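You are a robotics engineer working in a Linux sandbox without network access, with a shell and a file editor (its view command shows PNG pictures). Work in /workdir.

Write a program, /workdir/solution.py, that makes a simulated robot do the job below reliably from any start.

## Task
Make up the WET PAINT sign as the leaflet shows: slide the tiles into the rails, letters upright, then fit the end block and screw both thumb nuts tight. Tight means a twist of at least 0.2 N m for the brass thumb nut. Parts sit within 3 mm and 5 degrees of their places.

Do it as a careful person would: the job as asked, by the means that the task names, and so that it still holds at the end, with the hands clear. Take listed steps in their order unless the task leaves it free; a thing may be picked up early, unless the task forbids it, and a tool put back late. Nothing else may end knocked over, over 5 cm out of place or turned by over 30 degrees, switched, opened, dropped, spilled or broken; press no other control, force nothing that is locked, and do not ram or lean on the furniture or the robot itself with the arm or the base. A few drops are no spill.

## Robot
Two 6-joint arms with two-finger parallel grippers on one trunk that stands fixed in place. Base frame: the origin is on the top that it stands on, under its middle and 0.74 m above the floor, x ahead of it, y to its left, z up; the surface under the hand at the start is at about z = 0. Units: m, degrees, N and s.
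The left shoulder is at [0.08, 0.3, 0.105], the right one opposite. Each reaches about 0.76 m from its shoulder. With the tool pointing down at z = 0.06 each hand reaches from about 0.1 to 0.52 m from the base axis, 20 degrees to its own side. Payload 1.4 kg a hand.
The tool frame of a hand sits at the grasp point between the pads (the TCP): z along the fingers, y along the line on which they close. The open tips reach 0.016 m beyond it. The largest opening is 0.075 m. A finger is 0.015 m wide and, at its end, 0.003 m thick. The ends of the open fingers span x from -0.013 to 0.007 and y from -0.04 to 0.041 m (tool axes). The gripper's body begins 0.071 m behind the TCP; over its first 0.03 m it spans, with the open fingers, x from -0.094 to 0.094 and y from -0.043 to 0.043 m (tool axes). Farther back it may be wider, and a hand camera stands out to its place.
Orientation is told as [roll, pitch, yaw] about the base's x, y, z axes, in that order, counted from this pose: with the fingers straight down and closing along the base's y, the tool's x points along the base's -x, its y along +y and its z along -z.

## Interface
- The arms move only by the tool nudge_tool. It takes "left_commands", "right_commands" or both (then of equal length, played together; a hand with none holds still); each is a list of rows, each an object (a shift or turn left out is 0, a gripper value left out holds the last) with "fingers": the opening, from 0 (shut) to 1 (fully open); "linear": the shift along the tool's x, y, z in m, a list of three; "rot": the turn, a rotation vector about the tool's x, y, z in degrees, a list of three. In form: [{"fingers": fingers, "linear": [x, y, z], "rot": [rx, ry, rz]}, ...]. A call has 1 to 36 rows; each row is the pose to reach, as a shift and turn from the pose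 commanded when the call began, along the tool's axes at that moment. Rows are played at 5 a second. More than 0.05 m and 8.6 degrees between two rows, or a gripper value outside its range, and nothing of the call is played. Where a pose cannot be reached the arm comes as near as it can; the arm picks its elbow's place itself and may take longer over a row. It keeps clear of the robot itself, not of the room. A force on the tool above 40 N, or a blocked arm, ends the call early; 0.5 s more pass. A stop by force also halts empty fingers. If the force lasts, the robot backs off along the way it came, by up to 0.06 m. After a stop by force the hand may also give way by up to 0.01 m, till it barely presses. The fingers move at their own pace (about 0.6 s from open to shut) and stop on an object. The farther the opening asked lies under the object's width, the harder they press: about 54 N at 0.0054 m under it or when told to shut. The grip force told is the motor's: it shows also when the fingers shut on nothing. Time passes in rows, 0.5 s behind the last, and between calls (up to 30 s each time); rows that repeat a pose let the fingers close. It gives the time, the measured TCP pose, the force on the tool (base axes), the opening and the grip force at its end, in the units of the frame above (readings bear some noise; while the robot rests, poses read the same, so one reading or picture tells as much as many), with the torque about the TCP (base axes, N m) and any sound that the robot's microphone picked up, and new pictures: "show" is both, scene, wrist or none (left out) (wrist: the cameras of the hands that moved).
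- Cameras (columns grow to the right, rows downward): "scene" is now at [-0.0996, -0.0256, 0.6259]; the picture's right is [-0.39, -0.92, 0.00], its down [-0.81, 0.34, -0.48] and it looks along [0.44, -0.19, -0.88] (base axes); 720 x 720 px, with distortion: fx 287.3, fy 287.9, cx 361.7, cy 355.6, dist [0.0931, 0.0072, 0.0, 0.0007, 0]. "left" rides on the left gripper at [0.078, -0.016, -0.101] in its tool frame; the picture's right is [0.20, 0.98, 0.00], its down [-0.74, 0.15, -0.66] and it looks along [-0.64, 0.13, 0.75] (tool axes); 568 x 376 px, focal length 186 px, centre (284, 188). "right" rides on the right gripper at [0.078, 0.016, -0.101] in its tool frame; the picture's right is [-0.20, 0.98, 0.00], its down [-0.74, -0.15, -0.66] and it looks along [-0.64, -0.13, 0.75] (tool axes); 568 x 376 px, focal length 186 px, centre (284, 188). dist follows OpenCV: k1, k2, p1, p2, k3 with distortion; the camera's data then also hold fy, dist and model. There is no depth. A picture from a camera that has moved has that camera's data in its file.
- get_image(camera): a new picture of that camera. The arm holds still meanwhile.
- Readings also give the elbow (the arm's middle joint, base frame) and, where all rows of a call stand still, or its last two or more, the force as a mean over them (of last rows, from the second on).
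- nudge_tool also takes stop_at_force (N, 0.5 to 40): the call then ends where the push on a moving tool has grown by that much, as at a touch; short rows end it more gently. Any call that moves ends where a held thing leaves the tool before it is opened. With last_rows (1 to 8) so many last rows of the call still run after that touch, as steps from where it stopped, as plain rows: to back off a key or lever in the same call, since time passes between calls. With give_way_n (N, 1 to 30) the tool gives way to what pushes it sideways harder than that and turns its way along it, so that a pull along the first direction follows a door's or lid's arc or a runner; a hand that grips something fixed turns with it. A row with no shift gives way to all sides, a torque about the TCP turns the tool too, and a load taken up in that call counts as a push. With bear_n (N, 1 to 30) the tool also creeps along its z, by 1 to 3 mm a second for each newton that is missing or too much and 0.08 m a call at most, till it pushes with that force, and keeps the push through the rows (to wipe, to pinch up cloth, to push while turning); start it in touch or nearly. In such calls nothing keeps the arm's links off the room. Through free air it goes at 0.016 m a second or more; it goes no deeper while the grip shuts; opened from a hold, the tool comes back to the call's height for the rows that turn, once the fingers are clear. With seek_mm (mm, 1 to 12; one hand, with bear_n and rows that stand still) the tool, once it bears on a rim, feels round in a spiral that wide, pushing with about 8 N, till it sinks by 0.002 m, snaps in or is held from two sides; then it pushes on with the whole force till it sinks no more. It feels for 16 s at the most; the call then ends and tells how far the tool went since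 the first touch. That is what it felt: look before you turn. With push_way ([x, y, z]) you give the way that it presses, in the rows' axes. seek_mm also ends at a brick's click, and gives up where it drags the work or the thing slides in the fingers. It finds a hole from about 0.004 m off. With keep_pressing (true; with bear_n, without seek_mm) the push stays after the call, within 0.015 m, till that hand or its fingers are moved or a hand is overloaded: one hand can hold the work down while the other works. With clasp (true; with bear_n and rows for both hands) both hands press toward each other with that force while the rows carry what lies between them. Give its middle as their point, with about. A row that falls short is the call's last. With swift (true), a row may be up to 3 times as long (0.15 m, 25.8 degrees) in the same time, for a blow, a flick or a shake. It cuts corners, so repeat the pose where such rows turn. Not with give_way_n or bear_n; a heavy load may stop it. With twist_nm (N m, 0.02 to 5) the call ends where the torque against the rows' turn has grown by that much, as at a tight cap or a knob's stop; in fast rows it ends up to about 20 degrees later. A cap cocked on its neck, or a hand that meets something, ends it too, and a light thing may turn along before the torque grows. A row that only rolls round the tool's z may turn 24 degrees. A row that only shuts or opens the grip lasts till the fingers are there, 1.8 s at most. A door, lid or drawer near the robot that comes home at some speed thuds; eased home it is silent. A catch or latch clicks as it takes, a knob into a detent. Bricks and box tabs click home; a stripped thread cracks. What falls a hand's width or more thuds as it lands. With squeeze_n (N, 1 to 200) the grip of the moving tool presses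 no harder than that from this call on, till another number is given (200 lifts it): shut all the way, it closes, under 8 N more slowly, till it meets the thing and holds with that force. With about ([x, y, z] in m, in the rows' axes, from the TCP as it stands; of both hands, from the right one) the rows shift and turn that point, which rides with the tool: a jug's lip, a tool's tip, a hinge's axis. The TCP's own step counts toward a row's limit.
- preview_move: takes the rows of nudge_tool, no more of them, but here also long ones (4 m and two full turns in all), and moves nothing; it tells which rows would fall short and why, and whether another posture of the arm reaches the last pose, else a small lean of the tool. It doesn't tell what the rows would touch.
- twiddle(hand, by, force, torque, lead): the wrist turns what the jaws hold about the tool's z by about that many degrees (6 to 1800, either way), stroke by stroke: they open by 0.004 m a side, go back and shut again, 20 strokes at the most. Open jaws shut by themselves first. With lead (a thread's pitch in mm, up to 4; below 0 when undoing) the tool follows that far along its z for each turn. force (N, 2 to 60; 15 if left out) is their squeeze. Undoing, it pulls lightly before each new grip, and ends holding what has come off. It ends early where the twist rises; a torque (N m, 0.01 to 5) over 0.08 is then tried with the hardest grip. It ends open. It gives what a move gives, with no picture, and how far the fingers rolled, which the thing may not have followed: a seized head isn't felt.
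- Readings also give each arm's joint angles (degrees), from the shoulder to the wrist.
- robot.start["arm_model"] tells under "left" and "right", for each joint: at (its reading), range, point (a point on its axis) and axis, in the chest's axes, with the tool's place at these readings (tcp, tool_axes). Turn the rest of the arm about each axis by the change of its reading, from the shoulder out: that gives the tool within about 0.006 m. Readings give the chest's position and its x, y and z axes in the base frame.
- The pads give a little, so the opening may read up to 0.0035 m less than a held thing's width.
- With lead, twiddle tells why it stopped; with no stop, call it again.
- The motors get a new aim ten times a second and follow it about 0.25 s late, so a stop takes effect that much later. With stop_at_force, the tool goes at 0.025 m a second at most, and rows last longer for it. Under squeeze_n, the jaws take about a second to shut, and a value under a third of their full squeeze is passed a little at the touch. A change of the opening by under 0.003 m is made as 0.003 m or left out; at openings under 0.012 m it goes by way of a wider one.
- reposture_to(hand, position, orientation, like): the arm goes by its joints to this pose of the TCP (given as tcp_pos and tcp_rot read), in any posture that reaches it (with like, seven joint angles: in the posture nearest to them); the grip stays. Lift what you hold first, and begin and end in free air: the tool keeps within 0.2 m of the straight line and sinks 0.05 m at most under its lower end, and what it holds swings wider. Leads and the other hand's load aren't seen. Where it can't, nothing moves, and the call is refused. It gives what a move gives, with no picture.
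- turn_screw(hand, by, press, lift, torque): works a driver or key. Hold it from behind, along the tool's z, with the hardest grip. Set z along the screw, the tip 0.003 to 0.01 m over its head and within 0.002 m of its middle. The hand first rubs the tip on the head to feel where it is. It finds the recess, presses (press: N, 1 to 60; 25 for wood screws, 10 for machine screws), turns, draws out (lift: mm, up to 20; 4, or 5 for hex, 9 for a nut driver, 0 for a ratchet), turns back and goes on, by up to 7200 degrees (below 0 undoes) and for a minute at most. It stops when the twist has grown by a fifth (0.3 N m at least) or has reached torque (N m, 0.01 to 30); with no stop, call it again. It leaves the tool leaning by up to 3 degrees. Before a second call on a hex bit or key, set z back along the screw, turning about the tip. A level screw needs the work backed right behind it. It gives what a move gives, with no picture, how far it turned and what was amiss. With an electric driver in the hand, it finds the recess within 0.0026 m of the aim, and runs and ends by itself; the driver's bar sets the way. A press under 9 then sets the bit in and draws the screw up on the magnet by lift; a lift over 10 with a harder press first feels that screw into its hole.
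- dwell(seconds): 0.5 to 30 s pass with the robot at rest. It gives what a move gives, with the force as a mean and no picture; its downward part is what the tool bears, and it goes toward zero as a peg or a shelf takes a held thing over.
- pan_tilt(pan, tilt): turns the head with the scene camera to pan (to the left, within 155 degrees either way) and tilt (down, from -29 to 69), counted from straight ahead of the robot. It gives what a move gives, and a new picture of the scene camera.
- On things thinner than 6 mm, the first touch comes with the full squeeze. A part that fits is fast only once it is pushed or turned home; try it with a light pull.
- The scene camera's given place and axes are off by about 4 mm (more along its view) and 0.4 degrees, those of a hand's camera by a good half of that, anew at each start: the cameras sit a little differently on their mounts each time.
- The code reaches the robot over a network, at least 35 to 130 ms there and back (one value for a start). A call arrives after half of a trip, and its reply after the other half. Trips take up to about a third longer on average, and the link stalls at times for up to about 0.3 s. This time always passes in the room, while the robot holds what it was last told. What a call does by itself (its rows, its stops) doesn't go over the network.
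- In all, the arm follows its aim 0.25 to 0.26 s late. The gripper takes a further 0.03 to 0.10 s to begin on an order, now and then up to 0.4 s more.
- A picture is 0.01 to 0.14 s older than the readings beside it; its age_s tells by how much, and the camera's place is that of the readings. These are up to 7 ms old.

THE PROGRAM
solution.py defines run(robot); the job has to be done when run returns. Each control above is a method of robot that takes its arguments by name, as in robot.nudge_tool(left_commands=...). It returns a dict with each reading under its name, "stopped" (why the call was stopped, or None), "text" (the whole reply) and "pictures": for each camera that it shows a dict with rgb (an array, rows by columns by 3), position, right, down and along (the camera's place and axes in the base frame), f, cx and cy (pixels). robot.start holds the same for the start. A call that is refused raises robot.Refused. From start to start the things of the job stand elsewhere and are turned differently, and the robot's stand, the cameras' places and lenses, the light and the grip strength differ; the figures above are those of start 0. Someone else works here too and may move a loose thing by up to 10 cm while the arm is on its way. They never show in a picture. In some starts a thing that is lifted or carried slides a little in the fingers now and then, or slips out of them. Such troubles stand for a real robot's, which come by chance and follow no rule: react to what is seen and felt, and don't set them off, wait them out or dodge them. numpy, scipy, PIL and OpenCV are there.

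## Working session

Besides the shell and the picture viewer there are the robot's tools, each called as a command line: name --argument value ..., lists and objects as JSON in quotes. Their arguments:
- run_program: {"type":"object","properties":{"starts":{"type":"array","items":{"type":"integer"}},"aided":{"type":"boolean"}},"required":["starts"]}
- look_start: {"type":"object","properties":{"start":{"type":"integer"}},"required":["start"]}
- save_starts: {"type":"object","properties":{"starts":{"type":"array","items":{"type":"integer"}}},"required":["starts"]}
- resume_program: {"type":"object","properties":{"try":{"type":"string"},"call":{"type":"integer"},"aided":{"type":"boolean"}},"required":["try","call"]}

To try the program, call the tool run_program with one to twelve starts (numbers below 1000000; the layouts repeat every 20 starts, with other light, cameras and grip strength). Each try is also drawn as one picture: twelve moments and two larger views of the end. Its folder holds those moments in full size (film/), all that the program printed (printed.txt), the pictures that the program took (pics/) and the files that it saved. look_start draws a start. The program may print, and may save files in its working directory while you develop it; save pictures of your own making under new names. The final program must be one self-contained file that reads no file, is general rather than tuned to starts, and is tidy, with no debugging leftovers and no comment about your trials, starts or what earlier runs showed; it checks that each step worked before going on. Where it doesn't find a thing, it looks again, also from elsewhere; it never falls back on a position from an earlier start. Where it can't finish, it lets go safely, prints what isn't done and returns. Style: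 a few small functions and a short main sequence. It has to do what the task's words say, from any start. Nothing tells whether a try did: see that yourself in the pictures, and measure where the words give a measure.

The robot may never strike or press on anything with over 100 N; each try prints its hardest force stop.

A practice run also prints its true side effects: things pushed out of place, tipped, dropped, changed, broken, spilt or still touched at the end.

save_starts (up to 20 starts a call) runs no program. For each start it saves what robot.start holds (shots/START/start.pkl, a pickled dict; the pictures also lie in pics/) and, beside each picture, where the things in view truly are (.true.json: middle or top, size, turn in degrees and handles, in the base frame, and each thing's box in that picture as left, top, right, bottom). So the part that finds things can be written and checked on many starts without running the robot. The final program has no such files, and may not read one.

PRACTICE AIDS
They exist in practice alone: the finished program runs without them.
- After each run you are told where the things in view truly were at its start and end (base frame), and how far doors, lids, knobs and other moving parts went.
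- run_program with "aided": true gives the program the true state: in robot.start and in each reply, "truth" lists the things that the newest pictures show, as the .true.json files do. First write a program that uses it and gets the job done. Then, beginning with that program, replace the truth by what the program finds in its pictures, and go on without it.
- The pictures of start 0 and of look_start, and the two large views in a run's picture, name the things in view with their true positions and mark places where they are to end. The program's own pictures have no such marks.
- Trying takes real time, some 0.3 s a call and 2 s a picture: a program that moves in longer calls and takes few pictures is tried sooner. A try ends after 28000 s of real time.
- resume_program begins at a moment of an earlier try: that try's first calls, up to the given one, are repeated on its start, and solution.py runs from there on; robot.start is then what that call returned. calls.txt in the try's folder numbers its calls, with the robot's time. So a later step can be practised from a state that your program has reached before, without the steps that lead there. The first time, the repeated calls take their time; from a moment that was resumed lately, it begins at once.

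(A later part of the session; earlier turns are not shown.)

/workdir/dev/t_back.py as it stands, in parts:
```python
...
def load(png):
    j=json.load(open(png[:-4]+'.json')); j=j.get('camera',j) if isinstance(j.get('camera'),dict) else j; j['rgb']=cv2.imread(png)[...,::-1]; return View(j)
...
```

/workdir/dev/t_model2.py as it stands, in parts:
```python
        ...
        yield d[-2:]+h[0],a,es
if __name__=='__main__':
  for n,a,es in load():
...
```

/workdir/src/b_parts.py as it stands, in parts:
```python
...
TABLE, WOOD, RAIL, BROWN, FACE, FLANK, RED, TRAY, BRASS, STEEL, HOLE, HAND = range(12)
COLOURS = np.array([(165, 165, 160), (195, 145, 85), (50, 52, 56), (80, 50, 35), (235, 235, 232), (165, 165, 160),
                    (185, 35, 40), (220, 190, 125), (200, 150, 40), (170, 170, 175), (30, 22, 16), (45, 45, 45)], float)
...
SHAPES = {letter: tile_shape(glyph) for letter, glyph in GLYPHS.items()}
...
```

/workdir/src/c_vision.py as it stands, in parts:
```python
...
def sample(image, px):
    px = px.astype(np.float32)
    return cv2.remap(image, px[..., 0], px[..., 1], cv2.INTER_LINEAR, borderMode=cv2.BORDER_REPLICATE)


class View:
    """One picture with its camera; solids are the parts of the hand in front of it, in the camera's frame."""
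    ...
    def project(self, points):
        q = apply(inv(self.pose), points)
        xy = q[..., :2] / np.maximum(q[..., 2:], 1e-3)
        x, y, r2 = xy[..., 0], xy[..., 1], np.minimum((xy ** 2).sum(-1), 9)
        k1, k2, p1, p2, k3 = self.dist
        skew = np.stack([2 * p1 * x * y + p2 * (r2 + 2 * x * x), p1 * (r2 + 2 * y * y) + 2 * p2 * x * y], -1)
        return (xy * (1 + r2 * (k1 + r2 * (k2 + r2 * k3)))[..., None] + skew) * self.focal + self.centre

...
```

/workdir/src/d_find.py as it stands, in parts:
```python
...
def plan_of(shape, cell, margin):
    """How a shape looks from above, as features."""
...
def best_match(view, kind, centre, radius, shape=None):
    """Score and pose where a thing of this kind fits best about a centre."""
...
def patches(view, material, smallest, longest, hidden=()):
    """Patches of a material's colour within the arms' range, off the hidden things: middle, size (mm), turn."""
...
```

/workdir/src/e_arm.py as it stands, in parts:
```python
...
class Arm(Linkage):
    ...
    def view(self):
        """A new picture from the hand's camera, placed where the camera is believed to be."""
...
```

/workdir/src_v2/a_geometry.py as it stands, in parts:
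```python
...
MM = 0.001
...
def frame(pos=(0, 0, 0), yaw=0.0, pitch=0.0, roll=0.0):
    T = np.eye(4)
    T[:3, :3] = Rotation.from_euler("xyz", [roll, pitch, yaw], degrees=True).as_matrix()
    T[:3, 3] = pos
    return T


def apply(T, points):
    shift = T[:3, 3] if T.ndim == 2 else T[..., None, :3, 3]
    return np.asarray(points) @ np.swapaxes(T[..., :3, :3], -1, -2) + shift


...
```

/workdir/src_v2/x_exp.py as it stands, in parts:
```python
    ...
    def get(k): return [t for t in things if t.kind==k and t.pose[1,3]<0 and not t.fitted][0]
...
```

```bash
cd /workdir && grep -n -A400 '== a thumb nut' runs/031_start109/out.txt | cut -c1-200 | head -70
```

```text
137:== a thumb nut t=940 call [528]
138- plan nut [ 266. -189.    4.] right turn -120 lean 0 op 34 relay [300. -20.] -90 calls 9
139- L96 c539 r [-0.8 -0.  -0.2  0.  -0.1  0. ] >nut:0.64
140- L97 c541 r [ 0.2  0.2 -0.3  0.  -0.  -0.1] >nut:0.64
141- L98 c548 r [ 0.4 -0.3 -0.2 -0.1 -0.  -0. ]  held [ 0.6  1.  -0.4  0.1 -0.4  0. ] 0.70
142- plan nut [299. -20.   0.] left turn 0 lean 0 op 42 0 calls 7
143- L99 c561 l [-0.   0.6  1.   0.1 -0.1  0.2] >nut:0.76
144- L100 c563 l [-0.  -0.3 -0.  -0.  -0.  -0. ] >nut:0.72
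145- L101 c570 l [-0.3 -0.3 -0.7  0.  -0.  -0.1] >board:0.91 held [-1.3 -0.5 -1.   0.  -0.  -0. ] 0.80 @[138.1  73.1  46.8  -0.2] @[138.1  73.1  46.8  -0.2]
146- L102 c572 l [-0.4 -0.2  0.1  0.   0.1  0. ] >board:0.98 held [ 0.2  0.   0.1  0.2 -0.3 -0. ] 1.00 @[135.5  74.2  37.6  -0.1] @[135.5  74.2  37.6  -0.1]
147- L103 c578 l [ 0.6 -0.1 -0.2 -0.1 -0.1  0.1] >board:0.93 held [-0.1  0.3 -0.3  0.2 -0.2 -0. ] 0.82 @[137.7  74.5  39.8   0.1] @[137.7  74.5  39.8   0.1]
148-   settle left [-0.5  0.  -5.7 -0.1 -0.  -0.1] 5
149- L104 c585 l [0.4 0.7 0.3 0.1 0.4 0.1]  held [ 1.7  0.3  0.7  0.  -0.3 -0. ] 0.61 @[135.8  75.5  32.9 -69.2] @[135.8  75.5  32.9 -69.2]
150- strokes left lean 0 [  75. -123.]
151- L105 c591 l [-0.2 -1.3 -0.1 -0.1 -0.1 -0.2] >board:0.86 @[136.6  74.1  32.2  -0.3]
152-   stroke twist 0.1
153- L106 c599 l [ 0.   0.4  0.1 -0.  -0.   0. ] >board:0.83 @[136.6  74.1  31.5   0. ]
154-   stroke twist 0.12
155- L107 c607 l [ 0.  -0.1  0.3 -0.1 -0.   0. ] >board:0.82 @[136.6  74.   31.   -0. ]
156-   stroke twist 0.14
157- L108 c615 l [ 0.1  0.2 -0.   0.  -0.1 -0. ] >board:0.83 @[136.8  74.1  30.4  -0. ]
158-   stroke twist 0.04
159- L109 c623 l [-0.1  0.1  0.1  0.   0.  -0. ] >board:0.84 @[136.7  74.1  29.8   0.2]
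160-   stroke twist 0.1
161- L110 c632 l [ 0.2  0.3 -0.5  0.  -0.   0. ] >board:0.83 @[136.8  74.1  29.3   0. ]
162-   stroke twist 0.1
163- L111 c640 l [ 0.4 -0.9  0.5 -0.2 -0.1 -0.1] >board:0.82 @[136.6  74.1  28.6   0.1]
164-   stroke twist 0.13
165- L112 c649 l [ 0.1  0.1 -0.3  0.  -0.1 -0. ] >board:0.84 @[136.7  74.   28.1  -0.1]
166-   stroke twist 0.15
167- L113 c657 l [-0.5  0.9 -0.   0.1  0.2  0.1] >board:0.81 @[136.6  74.1  27.6   0.1]
168-   stroke twist 0.11
169- L114 c666 l [-0.4  0.4  0.6  0.1  0.1  0. ] >board:0.82 @[136.7  74.3  26.9   0.2]
170-   stroke twist 0.03
171- L115 c674 l [-0.4 -0.7 -0.7  0.   0.  -0.1] >board:0.82 @[136.7  74.   26.5  -0.1]
172-   stroke twist -0.1
173-   !! call 686 ['left hand out of reach, : row 3 (row 3: joint 6 at its end (1 is at the shoulder); short by 0.003 m and 2.0 degrees)']
174-   !! call 688 ['left hand out of reach, : row 4 (row 4: joint 6 at its end (1 is at the shoulder); short by 0.003 m and 2.0 degrees)']
175-   !! call 692 ['left hand out of reach, : row 4 (row 4: joint 6 at its end (1 is at the shoulder); short by 0.003 m and 2.0 degrees)']
176-  wring 0.41
177- L116 c696 l [ 0.3  3.4  0.4 -0.2 -0.3  0.4] >board:0.84 @[136.7  74.9  24.8   0.7]
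178-   settle left [11.8 22.3 -0.2  0.3 -0.2  8.4] 4
179-a thumb nut: the fingers missed the nut
180- S117 board[281, 118, 0]:0.97 tray:0.65 tray:0.77 nut[121, -132, 0]:0.76 nut[424, 185, 25]:0.16
181- strokes left lean 0 [  90. -108.]
182- L118 c713 l [ 1.3 -4.1  0.1  0.1  0.1 -0.4] >board:0.86 @[136.5  74.   25.8   0.5]
183-   settle left [ 8.9 26.3 -3.   0.2  0.3  8.3] 4
184-a thumb nut: the fingers missed the nut
185- S119 board[281, 120, 0]:0.96 tray:0.74 tray:0.46 nut[122, -129, 0]:0.76 nut[425, 178, 26]:0.60
186- strokes left lean 0 [  75. -123.]
187- L120 c730 l [-0.1  1.1 -0.1  0.1  0.1  0. ] >board:0.86 @[136.5  74.5  25.5   0.5]
188-   settle left [ 8.7 27.6  0.8  0.1  0.2  8.6] 4
189-a thumb nut: the fingers missed the nut
190- S121 board[281, 119, 0]:0.97 tray:0.83 tray:0.61 nut[121, -131, 0]:0.76 nut[425, 180, 25]:0.71
191- strokes left lean 8 [  75. -123.]
192- L122 c747 l [ 0.1 -1.   0.2 -0.1  0.  -0. ] >board:0.90 @[136.6  74.5  25.7   0.5]
193-   settle left [12.1 24.9  0.5  0.2 -0.5  8.7] 4
194-a thumb nut: the fingers missed the nut
195- S123 board[281, 118, 0]:0.98 tray:0.69 tray:0.72 nut[121, -132, 0]:0.76 nut[425, 179, 26]:0.70
196- L124 c761 l [ 0.   7.9 -0.1  0.9  3.3  0.6] >board:0.82 @[137.1  74.2  25.6  -0. ]
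197- L125 c763 l [-1.6  0.4  1.   0.2  0.5 -0.4]  @[136.3  74.5  25.5  -0.1]
198- L126 c765 l [ 0.8 -0.8  0.5 -0.7 -0.4 -0. ] nut:0.48 @[136.4  74.5  25.4  -0.1]
199- L127 c769 r [-0.8  0.6  0.  -0.4 -0.5  0.6] >board:0.76 nut:0.24 @[136.4  74.5  25.4   0.1]
200- L128 c771 r [0.6 0.9 0.3 0.1 0.2 0.3]  @[136.4  74.3  25.5   0.1]
201- L129 c773 r [ 1.7  1.5  1.2  0.8 -0.5 -0.1] nut:0.52 @[136.4  74.3  25.5   0.2]
202- cal left [ 0.2  0.2  0.4  3.6 -1.4  0.1] [16.2  5.5 -2.6  0.1 -0.5 -0. ] lens [ 0.2 -0.1  0.2  0.1 -0.1 -0.2] 0.90
203- cal right [ 0.3  0.4 -0.1 -0.1 -0.7 -0.2] [ 0.7 -3.1 -0.3 -0.4 -0.7  0.1] lens [-0.9 -0.   0.6  0.1  0.   0.3] 0.98
204- strokes left lean 0 [  75. -123.]
205- L130 c780 l [0.1 1.2 0.3 0.  0.3 0.2] >board:0.86 @[136.6  74.4  25.5   0. ]
206-   settle left [10.7 24.4 -1.2  0.3 -0.2  8.7] 4
```

```bash
cd /workdir && cat tmp/c.py; python3 tmp/c.py 031_start109 668 722 | cut -c1-230
```

```text
import sys,pickle,glob,re,numpy as np
run=glob.glob(f'/workdir/runs/{sys.argv[1]}*')[0]; a,b=int(sys.argv[2]),int(sys.argv[3])
for n,k,t in pickle.load(open(run+'/calls.pkl','rb')):
    if a<=n<=b:
        h='left' if 'left_commands' in k else 'right'; rows=k[h+'_commands']
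        g=lambda key:re.search(h+'.'+key+r': (.*)',t).group(1)
        print(n,h[0],len(rows),(np.array(rows[-1]['linear'])*1000).round(1),np.round(rows[-1]['rot'],1),rows[-1].get('fingers',''),'pos',(np.array(eval(g('tcp_pos')))*1000).round(1),g('tcp_rot'),'F',g('contact_force'),'T',g('wrist_torque'),g('grip_width'))
668 l 1 [-1.2 -1.3 -0.8] [ 0.4 -0.2 -0.3]  pos [427.8 180.3  50.1] [-3.8, -1.7, 70.2] F [4.3, -2.9, 0.5] T [0.11, 0.04, 0.02] 0.042
669 l 1 [ 0.  0. -0.] [ 0. -0. -0.] 0.0 pos [424.1 181.3  49.5] [-2.8, -1.8, 70.4] F [-2.7, 1.4, -0.9] T [-0.08, -0.23, 0.05] 0.0258
670 l 36 [ 5.2  3.5 -2.8] [  1.9   0.4 198.3]  pos [422.5 175.7  52.7] [3.0, 1.4, -127.3] F [1.9, -1.7, 1.2] T [-0.08, 0.13, 0.03] 0.0256
671 l 1 [-0.  0.  0.] [-0.  0. -0.] 0.56 pos [422.3 176.2  52.5] [3.0, 1.7, -127.6] F [1.5, -1.0, -0.8] T [-0.02, 0.06, 0.0] 0.0418
672 l 36 [3.5 1.  4.3] [  -1.4    0.3 -192.5]  pos [425.9 177.2  47.9] [-3.0, -2.0, 64.2] F [-1.2, 1.3, -0.9] T [-0.12, -0.03, -0.04] 0.0418
673 l 1 [-1.1 -0.  -0.2] [ 0.  -0.  -5.5]  pos [427.1 179.   49.1] [-3.5, -1.5, 70.1] F [7.3, -1.4, 0.7] T [0.13, 0.08, -0.07] 0.0418
675 l 1 [-1.1 -0.4 -0.7] [ 0.1 -0.  -0.1]  pos [427.6 180.7  48.8] [-3.5, -1.6, 70.2] F [1.9, -0.8, 0.5] T [-0.01, -0.01, -0.02] 0.0418
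676 l 1 [-0.4 -0.4 -1.6] [ 0.4 -0.2 -0.1]  pos [428.3 179.9  50.4] [-3.8, -2.1, 70.5] F [6.8, -2.5, 0.9] T [-0.05, 0.04, -0.05] 0.0418
677 l 1 [ 0. -0.  0.] [-0. -0.  0.] 0.0 pos [424.5 181.4  49.6] [-3.1, -1.8, 70.2] F [0.7, 0.4, -0.6] T [-0.04, -0.03, -0.03] 0.0254
678 l 36 [ 4.5  2.6 -2. ] [  1.9   0.3 198.1]  pos [421.9 174.6  51.8] [3.3, 0.5, -120.9] F [-2.0, 1.2, 1.1] T [-0.2, -0.46, -0.1] 0.0252
679 l 4 [ 0.  0. -0.] [-0.  -0.2  3. ]  pos [422.2 174.9  52. ] [3.5, 0.5, -122.2] F [0.5, -1.0, 0.5] T [0.01, -0.05, 0.16] 0.0252
680 l 4 [-0. -0.  0.] [-0.  -0.2  3. ]  pos [422.2 175.   52. ] [3.3, 0.6, -124.6] F [0.8, -1.3, 1.6] T [-0.15, -0.16, 0.19] 0.0252
681 l 4 [-0.  0.  0.] [-0.  -0.2  3. ]  pos [422.2 175.   52.2] [3.4, 0.6, -127.6] F [1.1, -1.3, 1.0] T [-0.12, -0.14, 0.22] 0.0252
682 l 4 [-0. -0.  0.] [-0.  -0.2  3. ]  pos [422.1 175.   52.1] [3.4, 0.6, -130.2] F [-0.1, -0.2, 0.9] T [-0.23, -0.37, 0.26] 0.0252
683 l 4 [-0.  0.  0.] [-0.  -0.2  3. ]  pos [422.2 175.2  52.1] [3.3, 0.6, -132.9] F [0.6, -1.7, 1.3] T [-0.09, -0.14, 0.3] 0.0252
684 l 4 [ 0. -0.  0.] [-0.  -0.2  3. ]  pos [422.2 175.6  52.1] [3.5, 0.6, -136.0] F [1.1, -1.1, 0.7] T [-0.09, -0.11, 0.38] 0.0252
685 l 4 [ 0.  0. -0.] [-0.  -0.2  3. ]  pos [422.1 175.7  52.4] [3.5, 0.6, -138.7] F [-0.4, -1.1, 0.9] T [-0.24, -0.12, 0.4] 0.0252
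686 l 4 [0. 0. 0.] [-0.  -0.2  3. ]  pos [421.5 174.3  52.2] [3.4, 0.6, -139.3] F [-0.8, 0.6, -0.1] T [-0.31, -0.09, 0.41] 0.0252
687 l 4 [0. 0. 0.] [-0.  -0.2  3. ]  pos [421.3 173.5  52.4] [3.5, 0.9, -139.7] F [1.1, 0.6, 0.8] T [-0.26, 0.06, 0.31] 0.0252
688 l 4 [-0.  0.  0.] [-0.  -0.2  3. ]  pos [421.3 173.1  52.5] [3.4, 1.1, -140.0] F [2.6, 1.1, 1.6] T [-0.32, 0.07, 0.33] 0.0252
689 l 4 [-0.  0.  0.] [-0.1 -0.2  3. ]  pos [421.4 171.6  52.6] [3.1, 1.8, -140.8] F [1.5, 1.1, -0.3] T [-0.19, 0.08, 0.32] 0.0252
690 l 4 [ 0. -0.  0.] [-0.1 -0.2  3. ]  pos [421.7 168.1  52.9] [3.1, 2.4, -141.8] F [4.6, 1.0, 0.9] T [-0.36, -0.01, 0.1] 0.0252
691 l 4 [0. 0. 0.] [-0.1 -0.2  3. ]  pos [420.9 167.5  52.7] [3.1, 2.6, -142.0] F [2.2, 2.1, -0.6] T [-0.38, -0.03, 0.25] 0.0252
692 l 4 [ 0.  0. -0.] [-0.1 -0.2  3. ]  pos [419.9 166.6  52.7] [2.6, 3.6, -142.5] F [-3.2, 6.8, 0.0] T [-0.4, -0.11, 0.24] 0.0252
693 l 1 [ 0.  0. -0.] [-0.  0.  0.] 0.56 pos [418.  159.3  52.5] [2.7, 3.2, -144.8] F [-0.7, 0.6, -1.2] T [0.03, -0.11, 0.09] 0.0422
694 l 36 [12.9 -5.7  3.8] [ 1.000e-01  4.000e-01 -1.964e+02]  pos [419.5 168.   47.2] [-2.0, -1.4, 50.1] F [3.7, -1.5, 0.5] T [0.01, -0.02, -0.02] 0.0422
695 l 3 [-2.3  0.3 -0.5] [ -0.   -0.1 -16.5]  pos [421.9 170.6  48.1] [-2.4, -0.8, 66.4] F [2.1, -0.6, 0.5] T [-0.04, 0.03, -0.06] 0.0422
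697 l 1 [ 5.3 -2.2  0.4] [-0.3 -0.   1. ]  pos [420.5 165.8  48. ] [-2.4, -0.9, 65.8] F [-1.2, 0.7, -0.6] T [0.0, 0.0, -0.01] 0.0422
698 l 1 [ 3.8  0.4 -1.6] [ 0.4 -0.5  1.5]  pos [418.9 161.4  48.3] [-2.4, -1.1, 64.7] F [-5.2, 1.4, -1.9] T [-0.12, -0.04, 0.09] 0.0422
699 l 1 [ 4.6 -0.3 -1.4] [ 0.  -0.2  1.1]  pos [417.9 157.3  49. ] [-2.6, -1.6, 63.5] F [5.5, -1.0, -0.3] T [0.02, 0.0, 0.03] 0.0422
700 l 1 [ 4.1 -0.7 -0.7] [0.4 0.  1.2]  pos [417.1 154.1  51.3] [-3.1, -1.7, 62.2] F [3.0, -0.8, 0.4] T [0.01, 0.03, 0.0] 0.0422
701 l 1 [ 3.3 -0.5  1.4] [ 0.5 -0.1  1.3]  pos [416.4 151.6  49.8] [-3.4, -1.7, 60.9] F [1.5, -0.5, 0.5] T [0.04, 0.04, 0.03] 0.0422
702 l 1 [0. 0. 0.] [ 0. -0. -0.] 0.0 pos [411.4 151.   50.8] [-2.9, -1.3, 60.9] F [6.1, -1.0, 1.7] T [0.06, 0.1, 0.0] 0.0
703 l 1 [0. 0. 0.] [ 0. -0. -0.] 0.10666666666666667 pos [411.8 150.7  50.5] [-2.9, -1.3, 60.9] F [1.1, -0.8, 0.2] T [0.0, 0.1, -0.02] 0.008
704 l 3 [ 11.9   4.2 -25.2] [-1.6  1.8  3.2]  pos [405.3 142.3  72.5] [-1.9, -0.5, 57.6] F [1.3, -0.5, -2.2] T [0.01, -0.07, 0.01] 0.008
705 l 36 [-146.1  491.8 -110.6] [ -6.7  -3.3 -28.4]  pos [ 66.5 533.1 169.6] [3.6, -4.1, 85.5] F [0.4, -0.1, -0.8] T [0.02, -0.03, -0.02] 0.008
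706 l 5 [-52.6  53.5   5.1] [ -1.    0.4 -10.7]  pos [ 17.  588.4 170.4] [3.8, -4.8, 96.5] F [0.1, -3.6, -3.2] T [0.05, 0.01, 0.04] 0.008
707 l 1 [0. 0. 0.] [-0. -0.  0.] 1.0 pos [ 15.2 588.6 170.7] [3.8, -4.6, 96.7] F [-0.5, 0.2, 0.2] T [0.01, -0.02, 0.04] 0.075
709 l 1 [0. 0. 0.] [-0. -0.  0.] 0.56 pos [ 15.2 588.7 170.6] [3.8, -4.6, 96.7] F [-0.2, 0.0, 0.0] T [0.04, 0.0, 0.0] 0.042
711 l 36 [ 449.9 -332.5   25. ] [ 7.8  2.9 31.8] 0.56 pos [393.8 183.4  90. ] [-2.4, -1.3, 64.7] F [-6.0, 2.5, -3.0] T [-0.11, -0.02, -0.08] 0.042
712 l 5 [  9.9 -35.   23.3] [  0.1   0.1 -15.7] 0.56 pos [422.7 159.   70.7] [-3.1, -0.1, 80.3] F [-0.9, 0.2, 1.1] T [0.01, 0.05, -0.03] 0.042
714 l 3 [-4.   2.3 18.2] [0.1 0.  0.1]  pos [421.8 161.7  51. ] [-2.8, 0.0, 80.1] F [4.8, -2.5, 1.3] T [-0.01, 0.05, 0.07] 0.042
715 l 1 [ 6.  -0.2  0.9] [ 0.6 -0.5  1.8]  pos [421.2 157.5  48.1] [-3.3, -0.3, 79.1] F [0.8, 0.7, 0.5] T [-0.04, 0.07, 0.03] 0.042
716 l 1 [ 4.2 -0.1 -1.7] [ 0.5 -0.3  1. ]  pos [420.3 153.   47.7] [-3.6, -0.8, 77.9] F [4.1, -0.9, 0.8] T [-0.06, 0.07, 0.06] 0.042
717 l 1 [ 4.5  0.  -2.1] [0.4 0.1 1.2]  pos [419.  148.7  50.2] [-4.2, -0.9, 76.6] F [5.1, -2.1, 1.0] T [-0.01, 0.06, 0.0] 0.042
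718 l 1 [4.5 0.5 0.1] [-0.1  0.3  1.3]  pos [419.2 145.9  53.1] [-4.4, -0.8, 75.5] F [4.0, -0.8, 1.0] T [0.08, 0.02, -0.02] 0.042
719 l 1 [ 0.  0. -0.] [-0. -0.  0.] 0.0 pos [417.4 144.7  51.5] [-4.1, -0.9, 75.3] F [-1.9, 1.3, -0.4] T [-0.01, -0.03, 0.04] 0.0
720 l 1 [ 0.  0. -0.] [-0. -0.  0.] 0.10666666666666667 pos [417.5 144.9  51.5] [-4.1, -0.8, 75.4] F [-1.1, 0.4, -0.7] T [-0.02, 0.0, -0.01] 0.008
721 l 3 [ 10.2   3.2 -24.9] [-1.2  1.   3.1]  pos [409.7 137.7  72.5] [-2.6, -0.1, 72.1] F [-1.7, 1.4, -2.2] T [-0.01, -0.09, 0.01] 0.008
722 l 36 [-278.3  381.3 -111. ] [-6.2 -3.6  2.3]  pos [129.4 520.  166.1] [3.2, -3.5, 69.5] F [-1.1, -2.8, -3.4] T [0.04, -0.05, -0.03] 0.008
```

```bash
cd /workdir && sed -n 150,182p runs/031_start101/out.txt | cut -c1-160; cat tmp/o.py; python3 tmp/o.py 031_start101 0.5 3 1 99 100 101 102 103
```

```text
 L99 c586 r [ 0.4  0.4  0.6 -0.  -0.1 -0. ] 
 L100 c588 r [-0.4  0.8  0.7  0.1 -0.2  0.1] 
 L101 c591 r [-0.3  0.1  0.1 -0.2  0.1 -0.1] 
 L102 c594 r [ 0.3  0.4 -0.1  0.  -0.1 -0.1] 
 L103 c596 r [ 0.6  0.3 -0.1 -0.1 -0.1  0.1] 
 L104 c601 l [-0.9  0.7 -0.7  0.1  0.1 -0.1] 
   effort 1
   effort 2
 L105 c604 l [ 0.5 -0.5  0.4 -0.1 -0.1  0. ] 
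   effort 1
   effort 2
 L106 c607 l [0. 0. 0. 0. 0. 0.] board:0.13
 L107 c609 l [ 1.5  0.6 -0.3 -0.  -0.2  0. ] 
 L108 c611 l [-1.2 -0.4  0.2 -0.1  0.2 -0.1] 
a thumb nut: no nut part is to be found
 S109 board[307, -207, 0]:0.89 tray:0.83 tray:0.70
 L110 c619 r [-0.5 -0.5  1.   0.1  0.1 -0. ] 
 L111 c621 r [-0.   0.4  0.7  0.1 -0.1  0. ] 
 L112 c624 r [-0.6  0.5  0.4 -0.3  0.1  0. ] 
 L113 c627 r [ 0.9 -0.4  0.5  0.1 -0.  -0.2] 
 L114 c629 r [-0.2  0.2 -0.1 -0.1 -0.1  0.1] 
 L115 c634 l [ 0.2 -0.  -0.2  0.1 -0.1  0. ] 
   effort 1
   effort 2
 L116 c637 l [ 0.1  0.   0.1 -0.  -0.   0. ] 
   effort 1
   effort 2
 L117 c640 l [0. 0. 0. 0. 0. 0.] board:0.55
 L118 c642 l [ 1.5  0.6 -0.5  0.  -0.1  0. ] 
 L119 c644 l [-1.1 -1.   0.2 -0.2  0.1 -0.1] 
a thumb nut: no nut part is to be found
 S120 board[305, -208, 0]:0.88 tray:0.82 tray:0.73
 L121 c652 r [-0.8  0.1  0.2  0.1  0.1 -0. ] 
import cv2,sys,numpy as np,glob
run=glob.glob(f'/workdir/runs/{sys.argv[1]}*')[0]; sc=float(sys.argv[2]); nc=int(sys.argv[3]); ims=[]; crop=None
for a in sys.argv[4:]:
    if ',' in a: crop=[int(v)*2 for v in a.split(',')]; continue
    im=cv2.imread(sorted(glob.glob(f'{run}/o{int(a):02d}.*')+glob.glob(f'{run}/o{int(a):03d}.*'))[0])
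    if crop: im=im[crop[1]:crop[1]+crop[3],crop[0]:crop[0]+crop[2]]
    im=cv2.resize(im,None,fx=sc,fy=sc,interpolation=cv2.INTER_AREA if sc<1 else cv2.INTER_NEAREST); cv2.putText(im,a,(5,22),0,0.7,(0,255,255),2); ims.append(im)
while len(ims)%nc: ims.append(ims[0]*0)
cv2.imwrite('/workdir/tmp/v.png',np.vstack([np.hstack(ims[k:k+nc]) for k in range(0,len(ims),nc)]))Traceback (most recent call last):
  File "/workdir/tmp/o.py", line 9, in <module>
    cv2.imwrite('/workdir/tmp/v.png',np.vstack([np.hstack(ims[k:k+nc]) for k in range(0,len(ims),nc)]))
                                                ~~~~~~~~~^^^^^^^^^^^^^
    return _nx.concatenate(arrs, 1, dtype=dtype, casting=casting)
           ~~~~~~~~~~~~~~~^^^^^^^^^^^^^^^^^^^^^^^^^^^^^^^^^^^^^^^
ValueError: all the input array dimensions except for the concatenation axis must match exactly, but along dimension 0, the array at index 0 has size 380 and the array at index 1 has size 376
```

View /workdir/tmp/v.png

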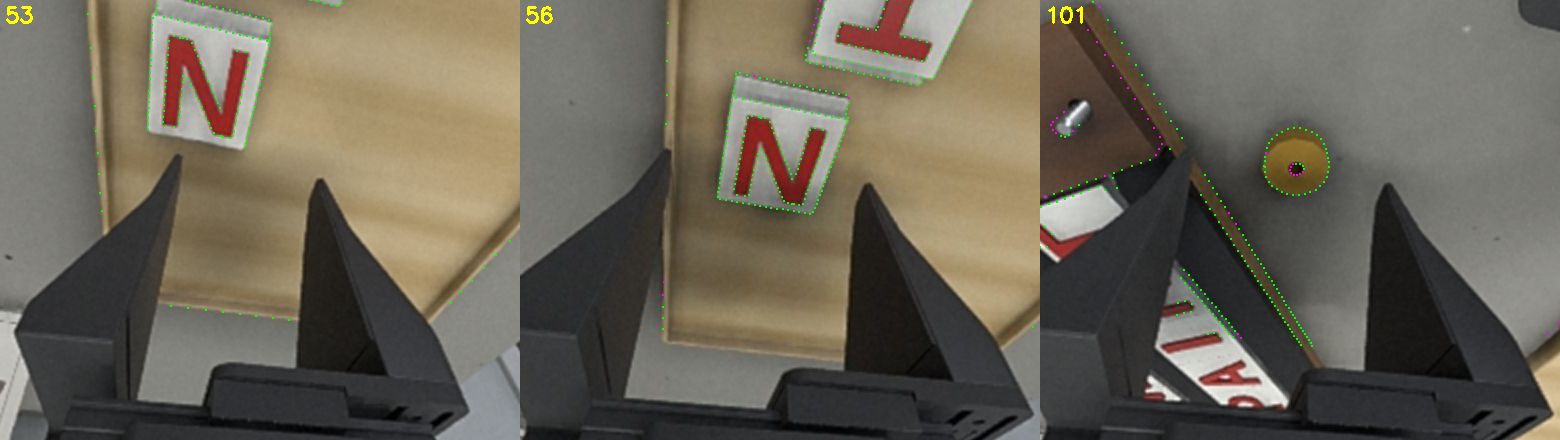

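```bash
cd /workdir && python3 tmp/o.py 031_start101 0.5 3 99 100 101 102 103 110; python3 - <<'E'
import json,glob
for s in (0,1,12):
    f=sorted(glob.glob(f'/workdir/shots/{s}/pics/*scene*.true.json'))
    for g in sorted(glob.glob(f'/workdir/shots/{s}/pics/*.true.json')):
        t=json.load(open(g)); 
        print(s,g[-22:],[ (x.get('name'),x.get('middle') or x.get('top')) for x in (t if isinstance(t,list) else t.get('things',[])) if 'nut' in x.get('name','')])
E
```

```text
0 ics/000_left.true.json [('brass thumb nut', None), ('brass thumb nut', None)]
0 cs/000_right.true.json [('brass thumb nut', None), ('brass thumb nut', None)]
0 cs/000_scene.true.json [('brass thumb nut', None), ('brass thumb nut', None)]
1 ics/000_left.true.json [('brass thumb nut', None), ('brass thumb nut', None)]
1 cs/000_right.true.json [('brass thumb nut', None), ('brass thumb nut', None)]
1 cs/000_scene.true.json [('brass thumb nut', None), ('brass thumb nut', None)]
12 ics/000_left.true.json [('brass thumb nut', None), ('brass thumb nut', None)]
12 cs/000_right.true.json [('brass thumb nut', None), ('brass thumb nut', None)]
12 cs/000_scene.true.json [('brass thumb nut', None), ('brass thumb nut', None)]
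```

View /workdir/tmp/v.png

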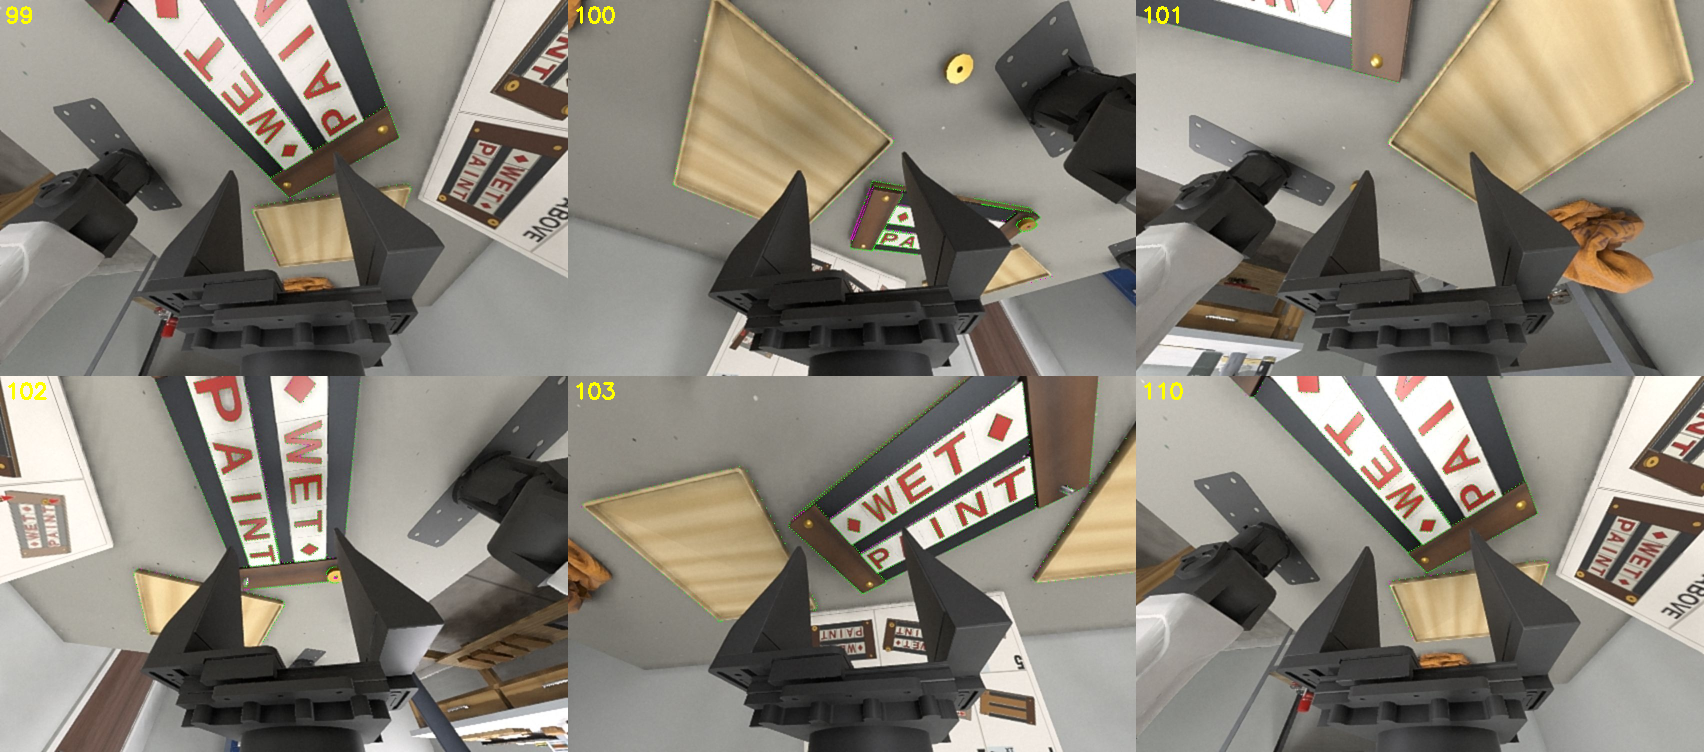

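```bash
cd /workdir && ls runs/031_start101/pics | sed -n 195,206p; cat dev/t_find.py; ls dev; python3 -c "
import json;print(json.load(open('/workdir/shots/1/pics/000_scene.true.json')))" | cut -c1-900
```

```text
584_right.json
584_right.png
591_right.json
591_right.png
613_right.json
613_right.png
634_right.json
634_right.png
638_right.json
638_right.png
640_right.json
640_right.png
import sys,pickle,glob,time
exec(''.join(open('/workdir/src/'+f).read() for f in ('a_geometry.py','b_parts.py','c_vision.py','d_find.py')))
def kind(n): return 'board' if 'board' in n else 'tray' if 'tray' in n else 'block' if n=='end block' else 'nut' if 'nut' in n else ('*' if 'diamond' in n else n.split()[1].upper()) if 'tile' in n else None
rs=[(f[18:25],pickle.load(open(f,'rb'))[0][1]) for f in sorted(glob.glob('/workdir/runs/013*/log.pkl'))]
if len(sys.argv)>1:
    import json; rs=[]
    for n in range(20):
        r=pickle.load(open(f'/workdir/shots/{n}/start.pkl','rb')); r['truth']=json.load(open(glob.glob(f'/workdir/shots/{n}/pics/*scene.true.json')[0]))['things']; rs.append((n,r))
for f,r in rs:
    v=View(r['pictures']['scene']); T=[(kind(x['name']),x) for x in r['truth']]
    def err(k,p):
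        c=[x for kk,x in T if kk==k]
        if not c: return '?'
        x=min(c,key=lambda x:norm(x['centre'][:2]-p[:2,3])); return '%d/%d%s'%(norm(x['centre'][:2]-p[:2,3])*1000,wrap(yaw_of(p)-x['yaw'],{'nut':1,'tray':180,'block':180}.get(k,360)),'' if abs(p[2,3]-x['foot_top_z'][0])<1e-3 else 'Z')
    t0=time.time(); b=Bench()
    try: b.survey(v)
    except Trouble as e: print(f,e); continue
    print(f,len(b.things),len([k for k,_ in T if k]),' '.join('%s:%s'%(t.kind,err(t.kind,t.pose)) for t in b.things),'(%.1fs)'%(time.time()-t0))
D.pkl
D2.pkl
armfit.py
ba.py
d.txt
data.py
fric.py
fric2.py
geom.py
kin.py
lib.py
rect.py
t1.py
t_back.py
t_cam.py
t_col.py
t_ekf.py
t_find.py
t_finger.py
t_ik.py
t_leaf.py
t_lens.py
t_lens2.py
t_model.py
t_model2.py
t_plan.py
t_rim.py
vis.py
{'time_s': 0.0, 'things': [{'name': 'railed sign board', 'centre': [0.308, -0.21, 0.019], 'size': [0.322, 0.176, 0.038], 'yaw': 116.0, 'tilt': 0, 'foot_top_z': [0.0, 0.038], 'box': [299, 272, 435, 392]}, {'name': 'diamond tile', 'centre': [0.452, 0.074, 0.011], 'size': [0.044, 0.058, 0.014], 'yaw': -91.0, 'tilt': 0, 'foot_top_z': [0.004, 0.018], 'box': [236, 307, 259, 329]}, {'name': 'letter w tile', 'centre': [0.451, -0.458, 0.011], 'size': [0.044, 0.058, 0.014], 'yaw': -90.0, 'tilt': 0, 'foot_top_z': [0.004, 0.018], 'box': [417, 255, 440, 274]}, {'name': 'letter e tile', 'centre': [0.368, 0.166, 0.011], 'size': [0.044, 0.058, 0.014], 'yaw': -91.0, 'tilt': 0, 'foot_top_z': [0.004, 0.018], 'box': [203, 343, 227, 368]}, {'name': 'letter t tile', 'centre': [0.28, 0.077, 0.011], 'size': [0.044, 0.058, 0.014], 'yaw': -91.0, 'tilt': 0, 'foot_top_z': [0.004, 0.018], 'box': [248, 360, 273, 387]
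```

```bash
cd /workdir && ls runs/031_start101/pics | grep png | tr '\n' ' ' | cut -c1-2500; echo; ls runs/031_start112/pics | grep png | tail -60 | tr '\n' ' '; grep -n ' L10[0-4] \| L11[0-4] ' runs/031_start112/out.txt | cut -c1-100;  cat runs/031_start101/pics/591_right.json | head -c 700
```

```text
000_left.png 000_right.png 000_scene.png 007_scene.png 010_left.png 013_left.png 016_left.png 023_right.png 026_right.png 029_right.png 042_left.png 044_left.png 053_left.png 055_left.png 062_left.png 075_right.png 077_right.png 085_right.png 097_right.png 099_right.png 108_right.png 111_right.png 117_right.png 127_left.png 130_left.png 139_left.png 141_left.png 147_left.png 161_right.png 163_right.png 171_right.png 173_right.png 178_right.png 186_right.png 188_right.png 199_right.png 209_right.png 212_right.png 220_right.png 222_right.png 228_right.png 232_right.png 238_right.png 247_left.png 249_left.png 257_left.png 259_left.png 266_left.png 279_right.png 281_right.png 289_right.png 300_right.png 302_right.png 310_right.png 312_right.png 318_right.png 326_left.png 328_left.png 337_left.png 339_left.png 345_left.png 352_left.png 354_left.png 361_left.png 363_left.png 369_left.png 381_right.png 383_right.png 390_right.png 401_right.png 403_right.png 410_right.png 412_right.png 419_right.png 423_right.png 429_right.png 435_right.png 437_right.png 448_right.png 450_right.png 463_right.png 474_right.png 481_right.png 483_right.png 490_right.png 492_right.png 496_right.png 506_right.png 513_right.png 520_right.png 529_right.png 536_right.png 544_right.png 551_right.png 561_right.png 568_right.png 575_right.png 584_right.png 591_right.png 613_right.png 634_right.png 638_right.png 640_right.png 643_right.png 646_right.png 648_right.png 654_left.png 657_left.png 660_left.png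 662_left.png 664_left.png 669_scene.png 672_right.png 674_right.png 677_right.png 680_right.png 683_right.png 688_left.png 691_left.png 694_left.png 696_left.png 698_left.png 703_scene.png 706_right.png 708_right.png 711_right.png 714_right.png 716_right.png 722_left.png 725_left.png 728_left.png 730_left.png 732_left.png 737_scene.png 740_right.png 742_right.png 745_right.png 748_right.png 750_right.png 756_left.png 759_left.png 762_left.png 764_left.png 766_left.png 771_scene.png 773_left.png 775_left.png 777_left.png 781_right.png 783_right.png 785_right.png 790_right.png 792_right.png 796_right.png 799_right.png 801_right.png 806_left.png 809_left.png 812_left.png 814_left.png 816_left.png 822_scene.png 825_right.png 827_right.png 830_right.png 833_right.png 835_right.png 840_left.png 844_left.png 847_left.png 849_left.png 851_left.png 856_scene.png 859_right.png 861_right.png 864_right.png 867_right.png 869_right.png 874_left.png 877_left.png 881_left.png 883_left.png 885_left.png 

699_right.png 701_right.png 704_right.png 707_right.png 709_right.png 715_left.png 718_left.png 721_left.png 723_left.png 725_left.png 730_scene.png 733_right.png 735_right.png 738_right.png 741_right.png 743_right.png 749_left.png 752_left.png 755_left.png 757_left.png 759_left.png 764_scene.png 766_left.png 768_left.png 770_left.png 774_right.png 776_right.png 778_right.png 783_right.png 786_right.png 789_right.png 792_right.png 794_right.png 799_left.png 802_left.png 805_left.png 808_left.png 810_left.png 815_scene.png 818_right.png 820_right.png 823_right.png 826_right.png 828_right.png 833_left.png 837_left.png 840_left.png 842_left.png 844_left.png 849_scene.png 852_right.png 854_right.png 857_right.png 860_right.png 862_right.png 867_left.png 871_left.png 874_left.png 876_left.png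 878_left.png 154: L100 c579 r [-0.4  0.7  0.5  0.1 -0.1  0.1] 
157: L101 c582 r [ 0.3 -0.4 -0.4 -0.   0.1 -0.1] board:0.51
158: L102 c585 r [-0.5 -0.7 -0.1  0.  -0.1 -0.1] 
159: L103 c587 r [ 0.6  1.2  0.2 -0.1 -0.   0.2] 
160: L104 c592 l [ 0.2  1.6  0.2 -0.3 -0.   0. ] 
171: L110 c610 r [-0.3 -0.1  0.3 -0.  -0.1 -0.1] 
172: L111 c612 r [-0.5 -0.5  1.8  0.2 -0.1  0.1] 
173: L112 c615 r [ 0.4  0.8 -1.2 -0.3  0.  -0.2] 
174: L113 c618 r [ 0.1 -0.6  0.5  0.1 -0.2 -0.1] 
175: L114 c620 r [ 0.4  0.9  0.1 -0.1  0.   0.2] 
{"position": [0.2354, -0.1851, 0.1437], "right": [-0.7472, -0.6639, 0.0291], "down": [-0.4816, 0.5713, 0.6645], "along": [-0.4579, 0.4825, -0.7466], "f": 185.9, "cx": 284.0, "cy": 188.0, "age_s": 0.034}
```

```bash
cd /workdir && cat > dev/t_nut.py <<'E'
import sys,json,glob,time
from PIL import Image
exec(''.join(open('/workdir/src/'+f).read() for f in ('a_geometry.py','b_parts.py','c_vision.py','d_find.py')))
def load(f):
    d=json.load(open(f[:-4]+'.json')); d['rgb']=np.array(Image.open(f).convert('RGB')); return View(d)
if __name__=='__main__':
  for f in sys.argv[1:]:
    v=load(f); P=patches(v,BRASS,120,70)
    print(f,[( (m*1000).round(),np.round(s), round(best_match(v,'nut',m,22*MM)[0],2)) for m,s,t in P])
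E
python3 dev/t_nut.py runs/031_start101/pics/{640,674,708}_right.png runs/031_start112/pics/{701,735}_right.png
python3 - <<'E'
import cv2,numpy as np
a=cv2.imread('/workdir/runs/031_start101/pics/640_right.png'); b=cv2.imread('/workdir/runs/031_start112/pics/701_right.png')
print(a[60:78:3,380:402:3,::-1].reshape(6,-1)); print(a[100,380,::-1])
cv2.imwrite('/workdir/tmp/v.png',cv2.resize(np.hstack([a[10:150,320:480],b[10:150,320:480]]),None,fx=4,fy=4))
E
```

```text
runs/031_start101/pics/640_right.png [(array([ 121., -421.,    0.]), array([22., 14.]), 0.64), (array([203., -55.,   0.]), array([42., 26.]), 0.6)]
runs/031_start101/pics/674_right.png [(array([ 123., -425.,    0.]), array([17., 29.]), 0.63), (array([203., -53.,   0.]), array([42., 26.]), 0.62)]
runs/031_start101/pics/708_right.png [(array([ 123., -425.,    0.]), array([17., 29.]), 0.61), (array([203., -54.,   0.]), array([44., 26.]), 0.62)]
runs/031_start112/pics/701_right.png [(array([ 107., -444.,    0.]), array([24., 22.]), 0.7), (array([ 388., -380.,    0.]), array([33., 25.]), 0.55)]
runs/031_start112/pics/735_right.png [(array([ 107., -444.,    0.]), array([21., 27.]), 0.69), (array([ 387., -380.,    0.]), array([35., 25.]), 0.55)]
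[[ 89  72  49 100  80  26 255 238 142 254 227 120 255 224 114 250 216 105
  247 209  97 244 203  92]
 [ 82  62  13 255 248 155 253 231 128 254 228 121 253 221 113 250 217 104
  244 206  94 244 202  91]
 [183 166  93 254 241 142 255 238 137 255 237 138 135 115  41 251 223 119
  248 209  99 247 207  95]
 [251 238 154 253 238 141 255 240 141 131 112  42  58  33   0 250 224 126
  250 215 104 250 214 102]
 [255 245 156 255 242 145 253 241 143 165 148  70 214 193 115 253 227 121
  252 220 108 248 217 120]
 [255 245 162 253 241 148 255 242 146 254 239 141 255 237 136 253 229 123
  250 222 116 184 164 110]]
[154 152 144]
```

View /workdir/tmp/v.png

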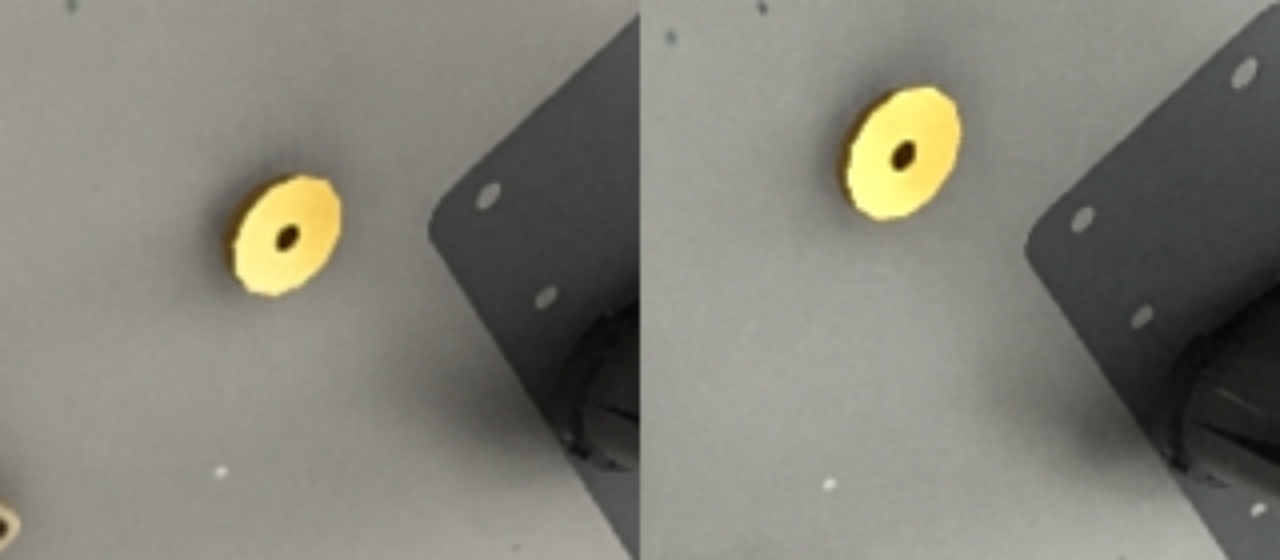

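```bash
cd /workdir && cat > dev/t_nut2.py <<'E'
exec(open('/workdir/dev/t_nut.py').read().split("if __name__")[0])
import pickle,random,os
def score(view,centre,w,colour=None):
    old=COLOURS[BRASS].copy()
    if colour: COLOURS[BRASS]=colour
    shape=SHAPES['nut']; cell=2*MM; plan=plan_of(shape,cell,7*MM); COLOURS[BRASS]=old
    steps,half=11,np.array(plan.shape[1::-1])//2
    grid=np.dstack(np.meshgrid(*[np.arange(-steps-h,steps+h+1)*cell for h in half],[9*MM]))
    grain=np.random.default_rng(0).normal(0,0.02,grid.shape).astype(np.float32)
    chart=sample(view.feat,view.project(apply(frame(centre),grid)))+grain
    w=np.float32(w); _,s,_,at=cv2.minMaxLoc(cv2.matchTemplate(chart*w,plan*w,cv2.TM_CCOEFF_NORMED))
    return s,centre[:2]+(np.array(at)-steps)*cell
out=[]
random.seed(0)
for run in sorted(glob.glob('/workdir/runs/031*')+glob.glob('/workdir/runs/027*')):
    fs=sorted(glob.glob(run+'/pics/*.png')); fs=[f for f in fs if 'scene' in f][:3]+random.sample(fs,30)+[f for f in fs if f.endswith(('101/pics/640_right.png','112/pics/701_right.png'))]
    for f in fs:
        v=load(f)
        for m,s,t in patches(v,BRASS,120,70):
            sc=[score(v,m,w,c) for w,c in (((1,1,1),None),((0,1,1),None),((0,0,1),None),((1,1,1),(250,230,130)))]
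            px=v.project(np.r_[m[:2],0.013]); crop=cv2.getRectSubPix(v.rgb,(64,64),tuple(px.tolist()))
            out.append((f,m,s,[x[0] for x in sc],crop.astype(np.uint8)))
pickle.dump(out,open('/workdir/tmp/nuts.pkl','wb')); print(len(out))
E
time python3 dev/t_nut2.py && python3 - <<'E'
import pickle,cv2,numpy as np
o=pickle.load(open('/workdir/tmp/nuts.pkl','rb'))
o=[x for x in o if max(x[3])>0.5 and x[3][0]<0.74]; o.sort(key=lambda x:-x[3][2]); print(len(o)); o=o[::max(1,len(o)//120+1)]
ims=[]
for f,m,s,sc,c in o:
    im=np.full((112,100,3),255,np.uint8); im[:96,:96]=cv2.resize(c[:,:,::-1],(96,96)); cv2.putText(im,'%d %d %d %d'%tuple(100*np.array(sc)),(0,108),0,0.42,(0,0,0),1); ims.append(im)
while len(ims)%16: ims.append(ims[0]*0)
cv2.imwrite('/workdir/tmp/v.png',np.vstack([np.hstack(ims[k:k+16]) for k in range(0,len(ims),16)]))
E
```

```text
438
321
real	0m51.960s
user	0m34.742s
sys	0m3.991s
```

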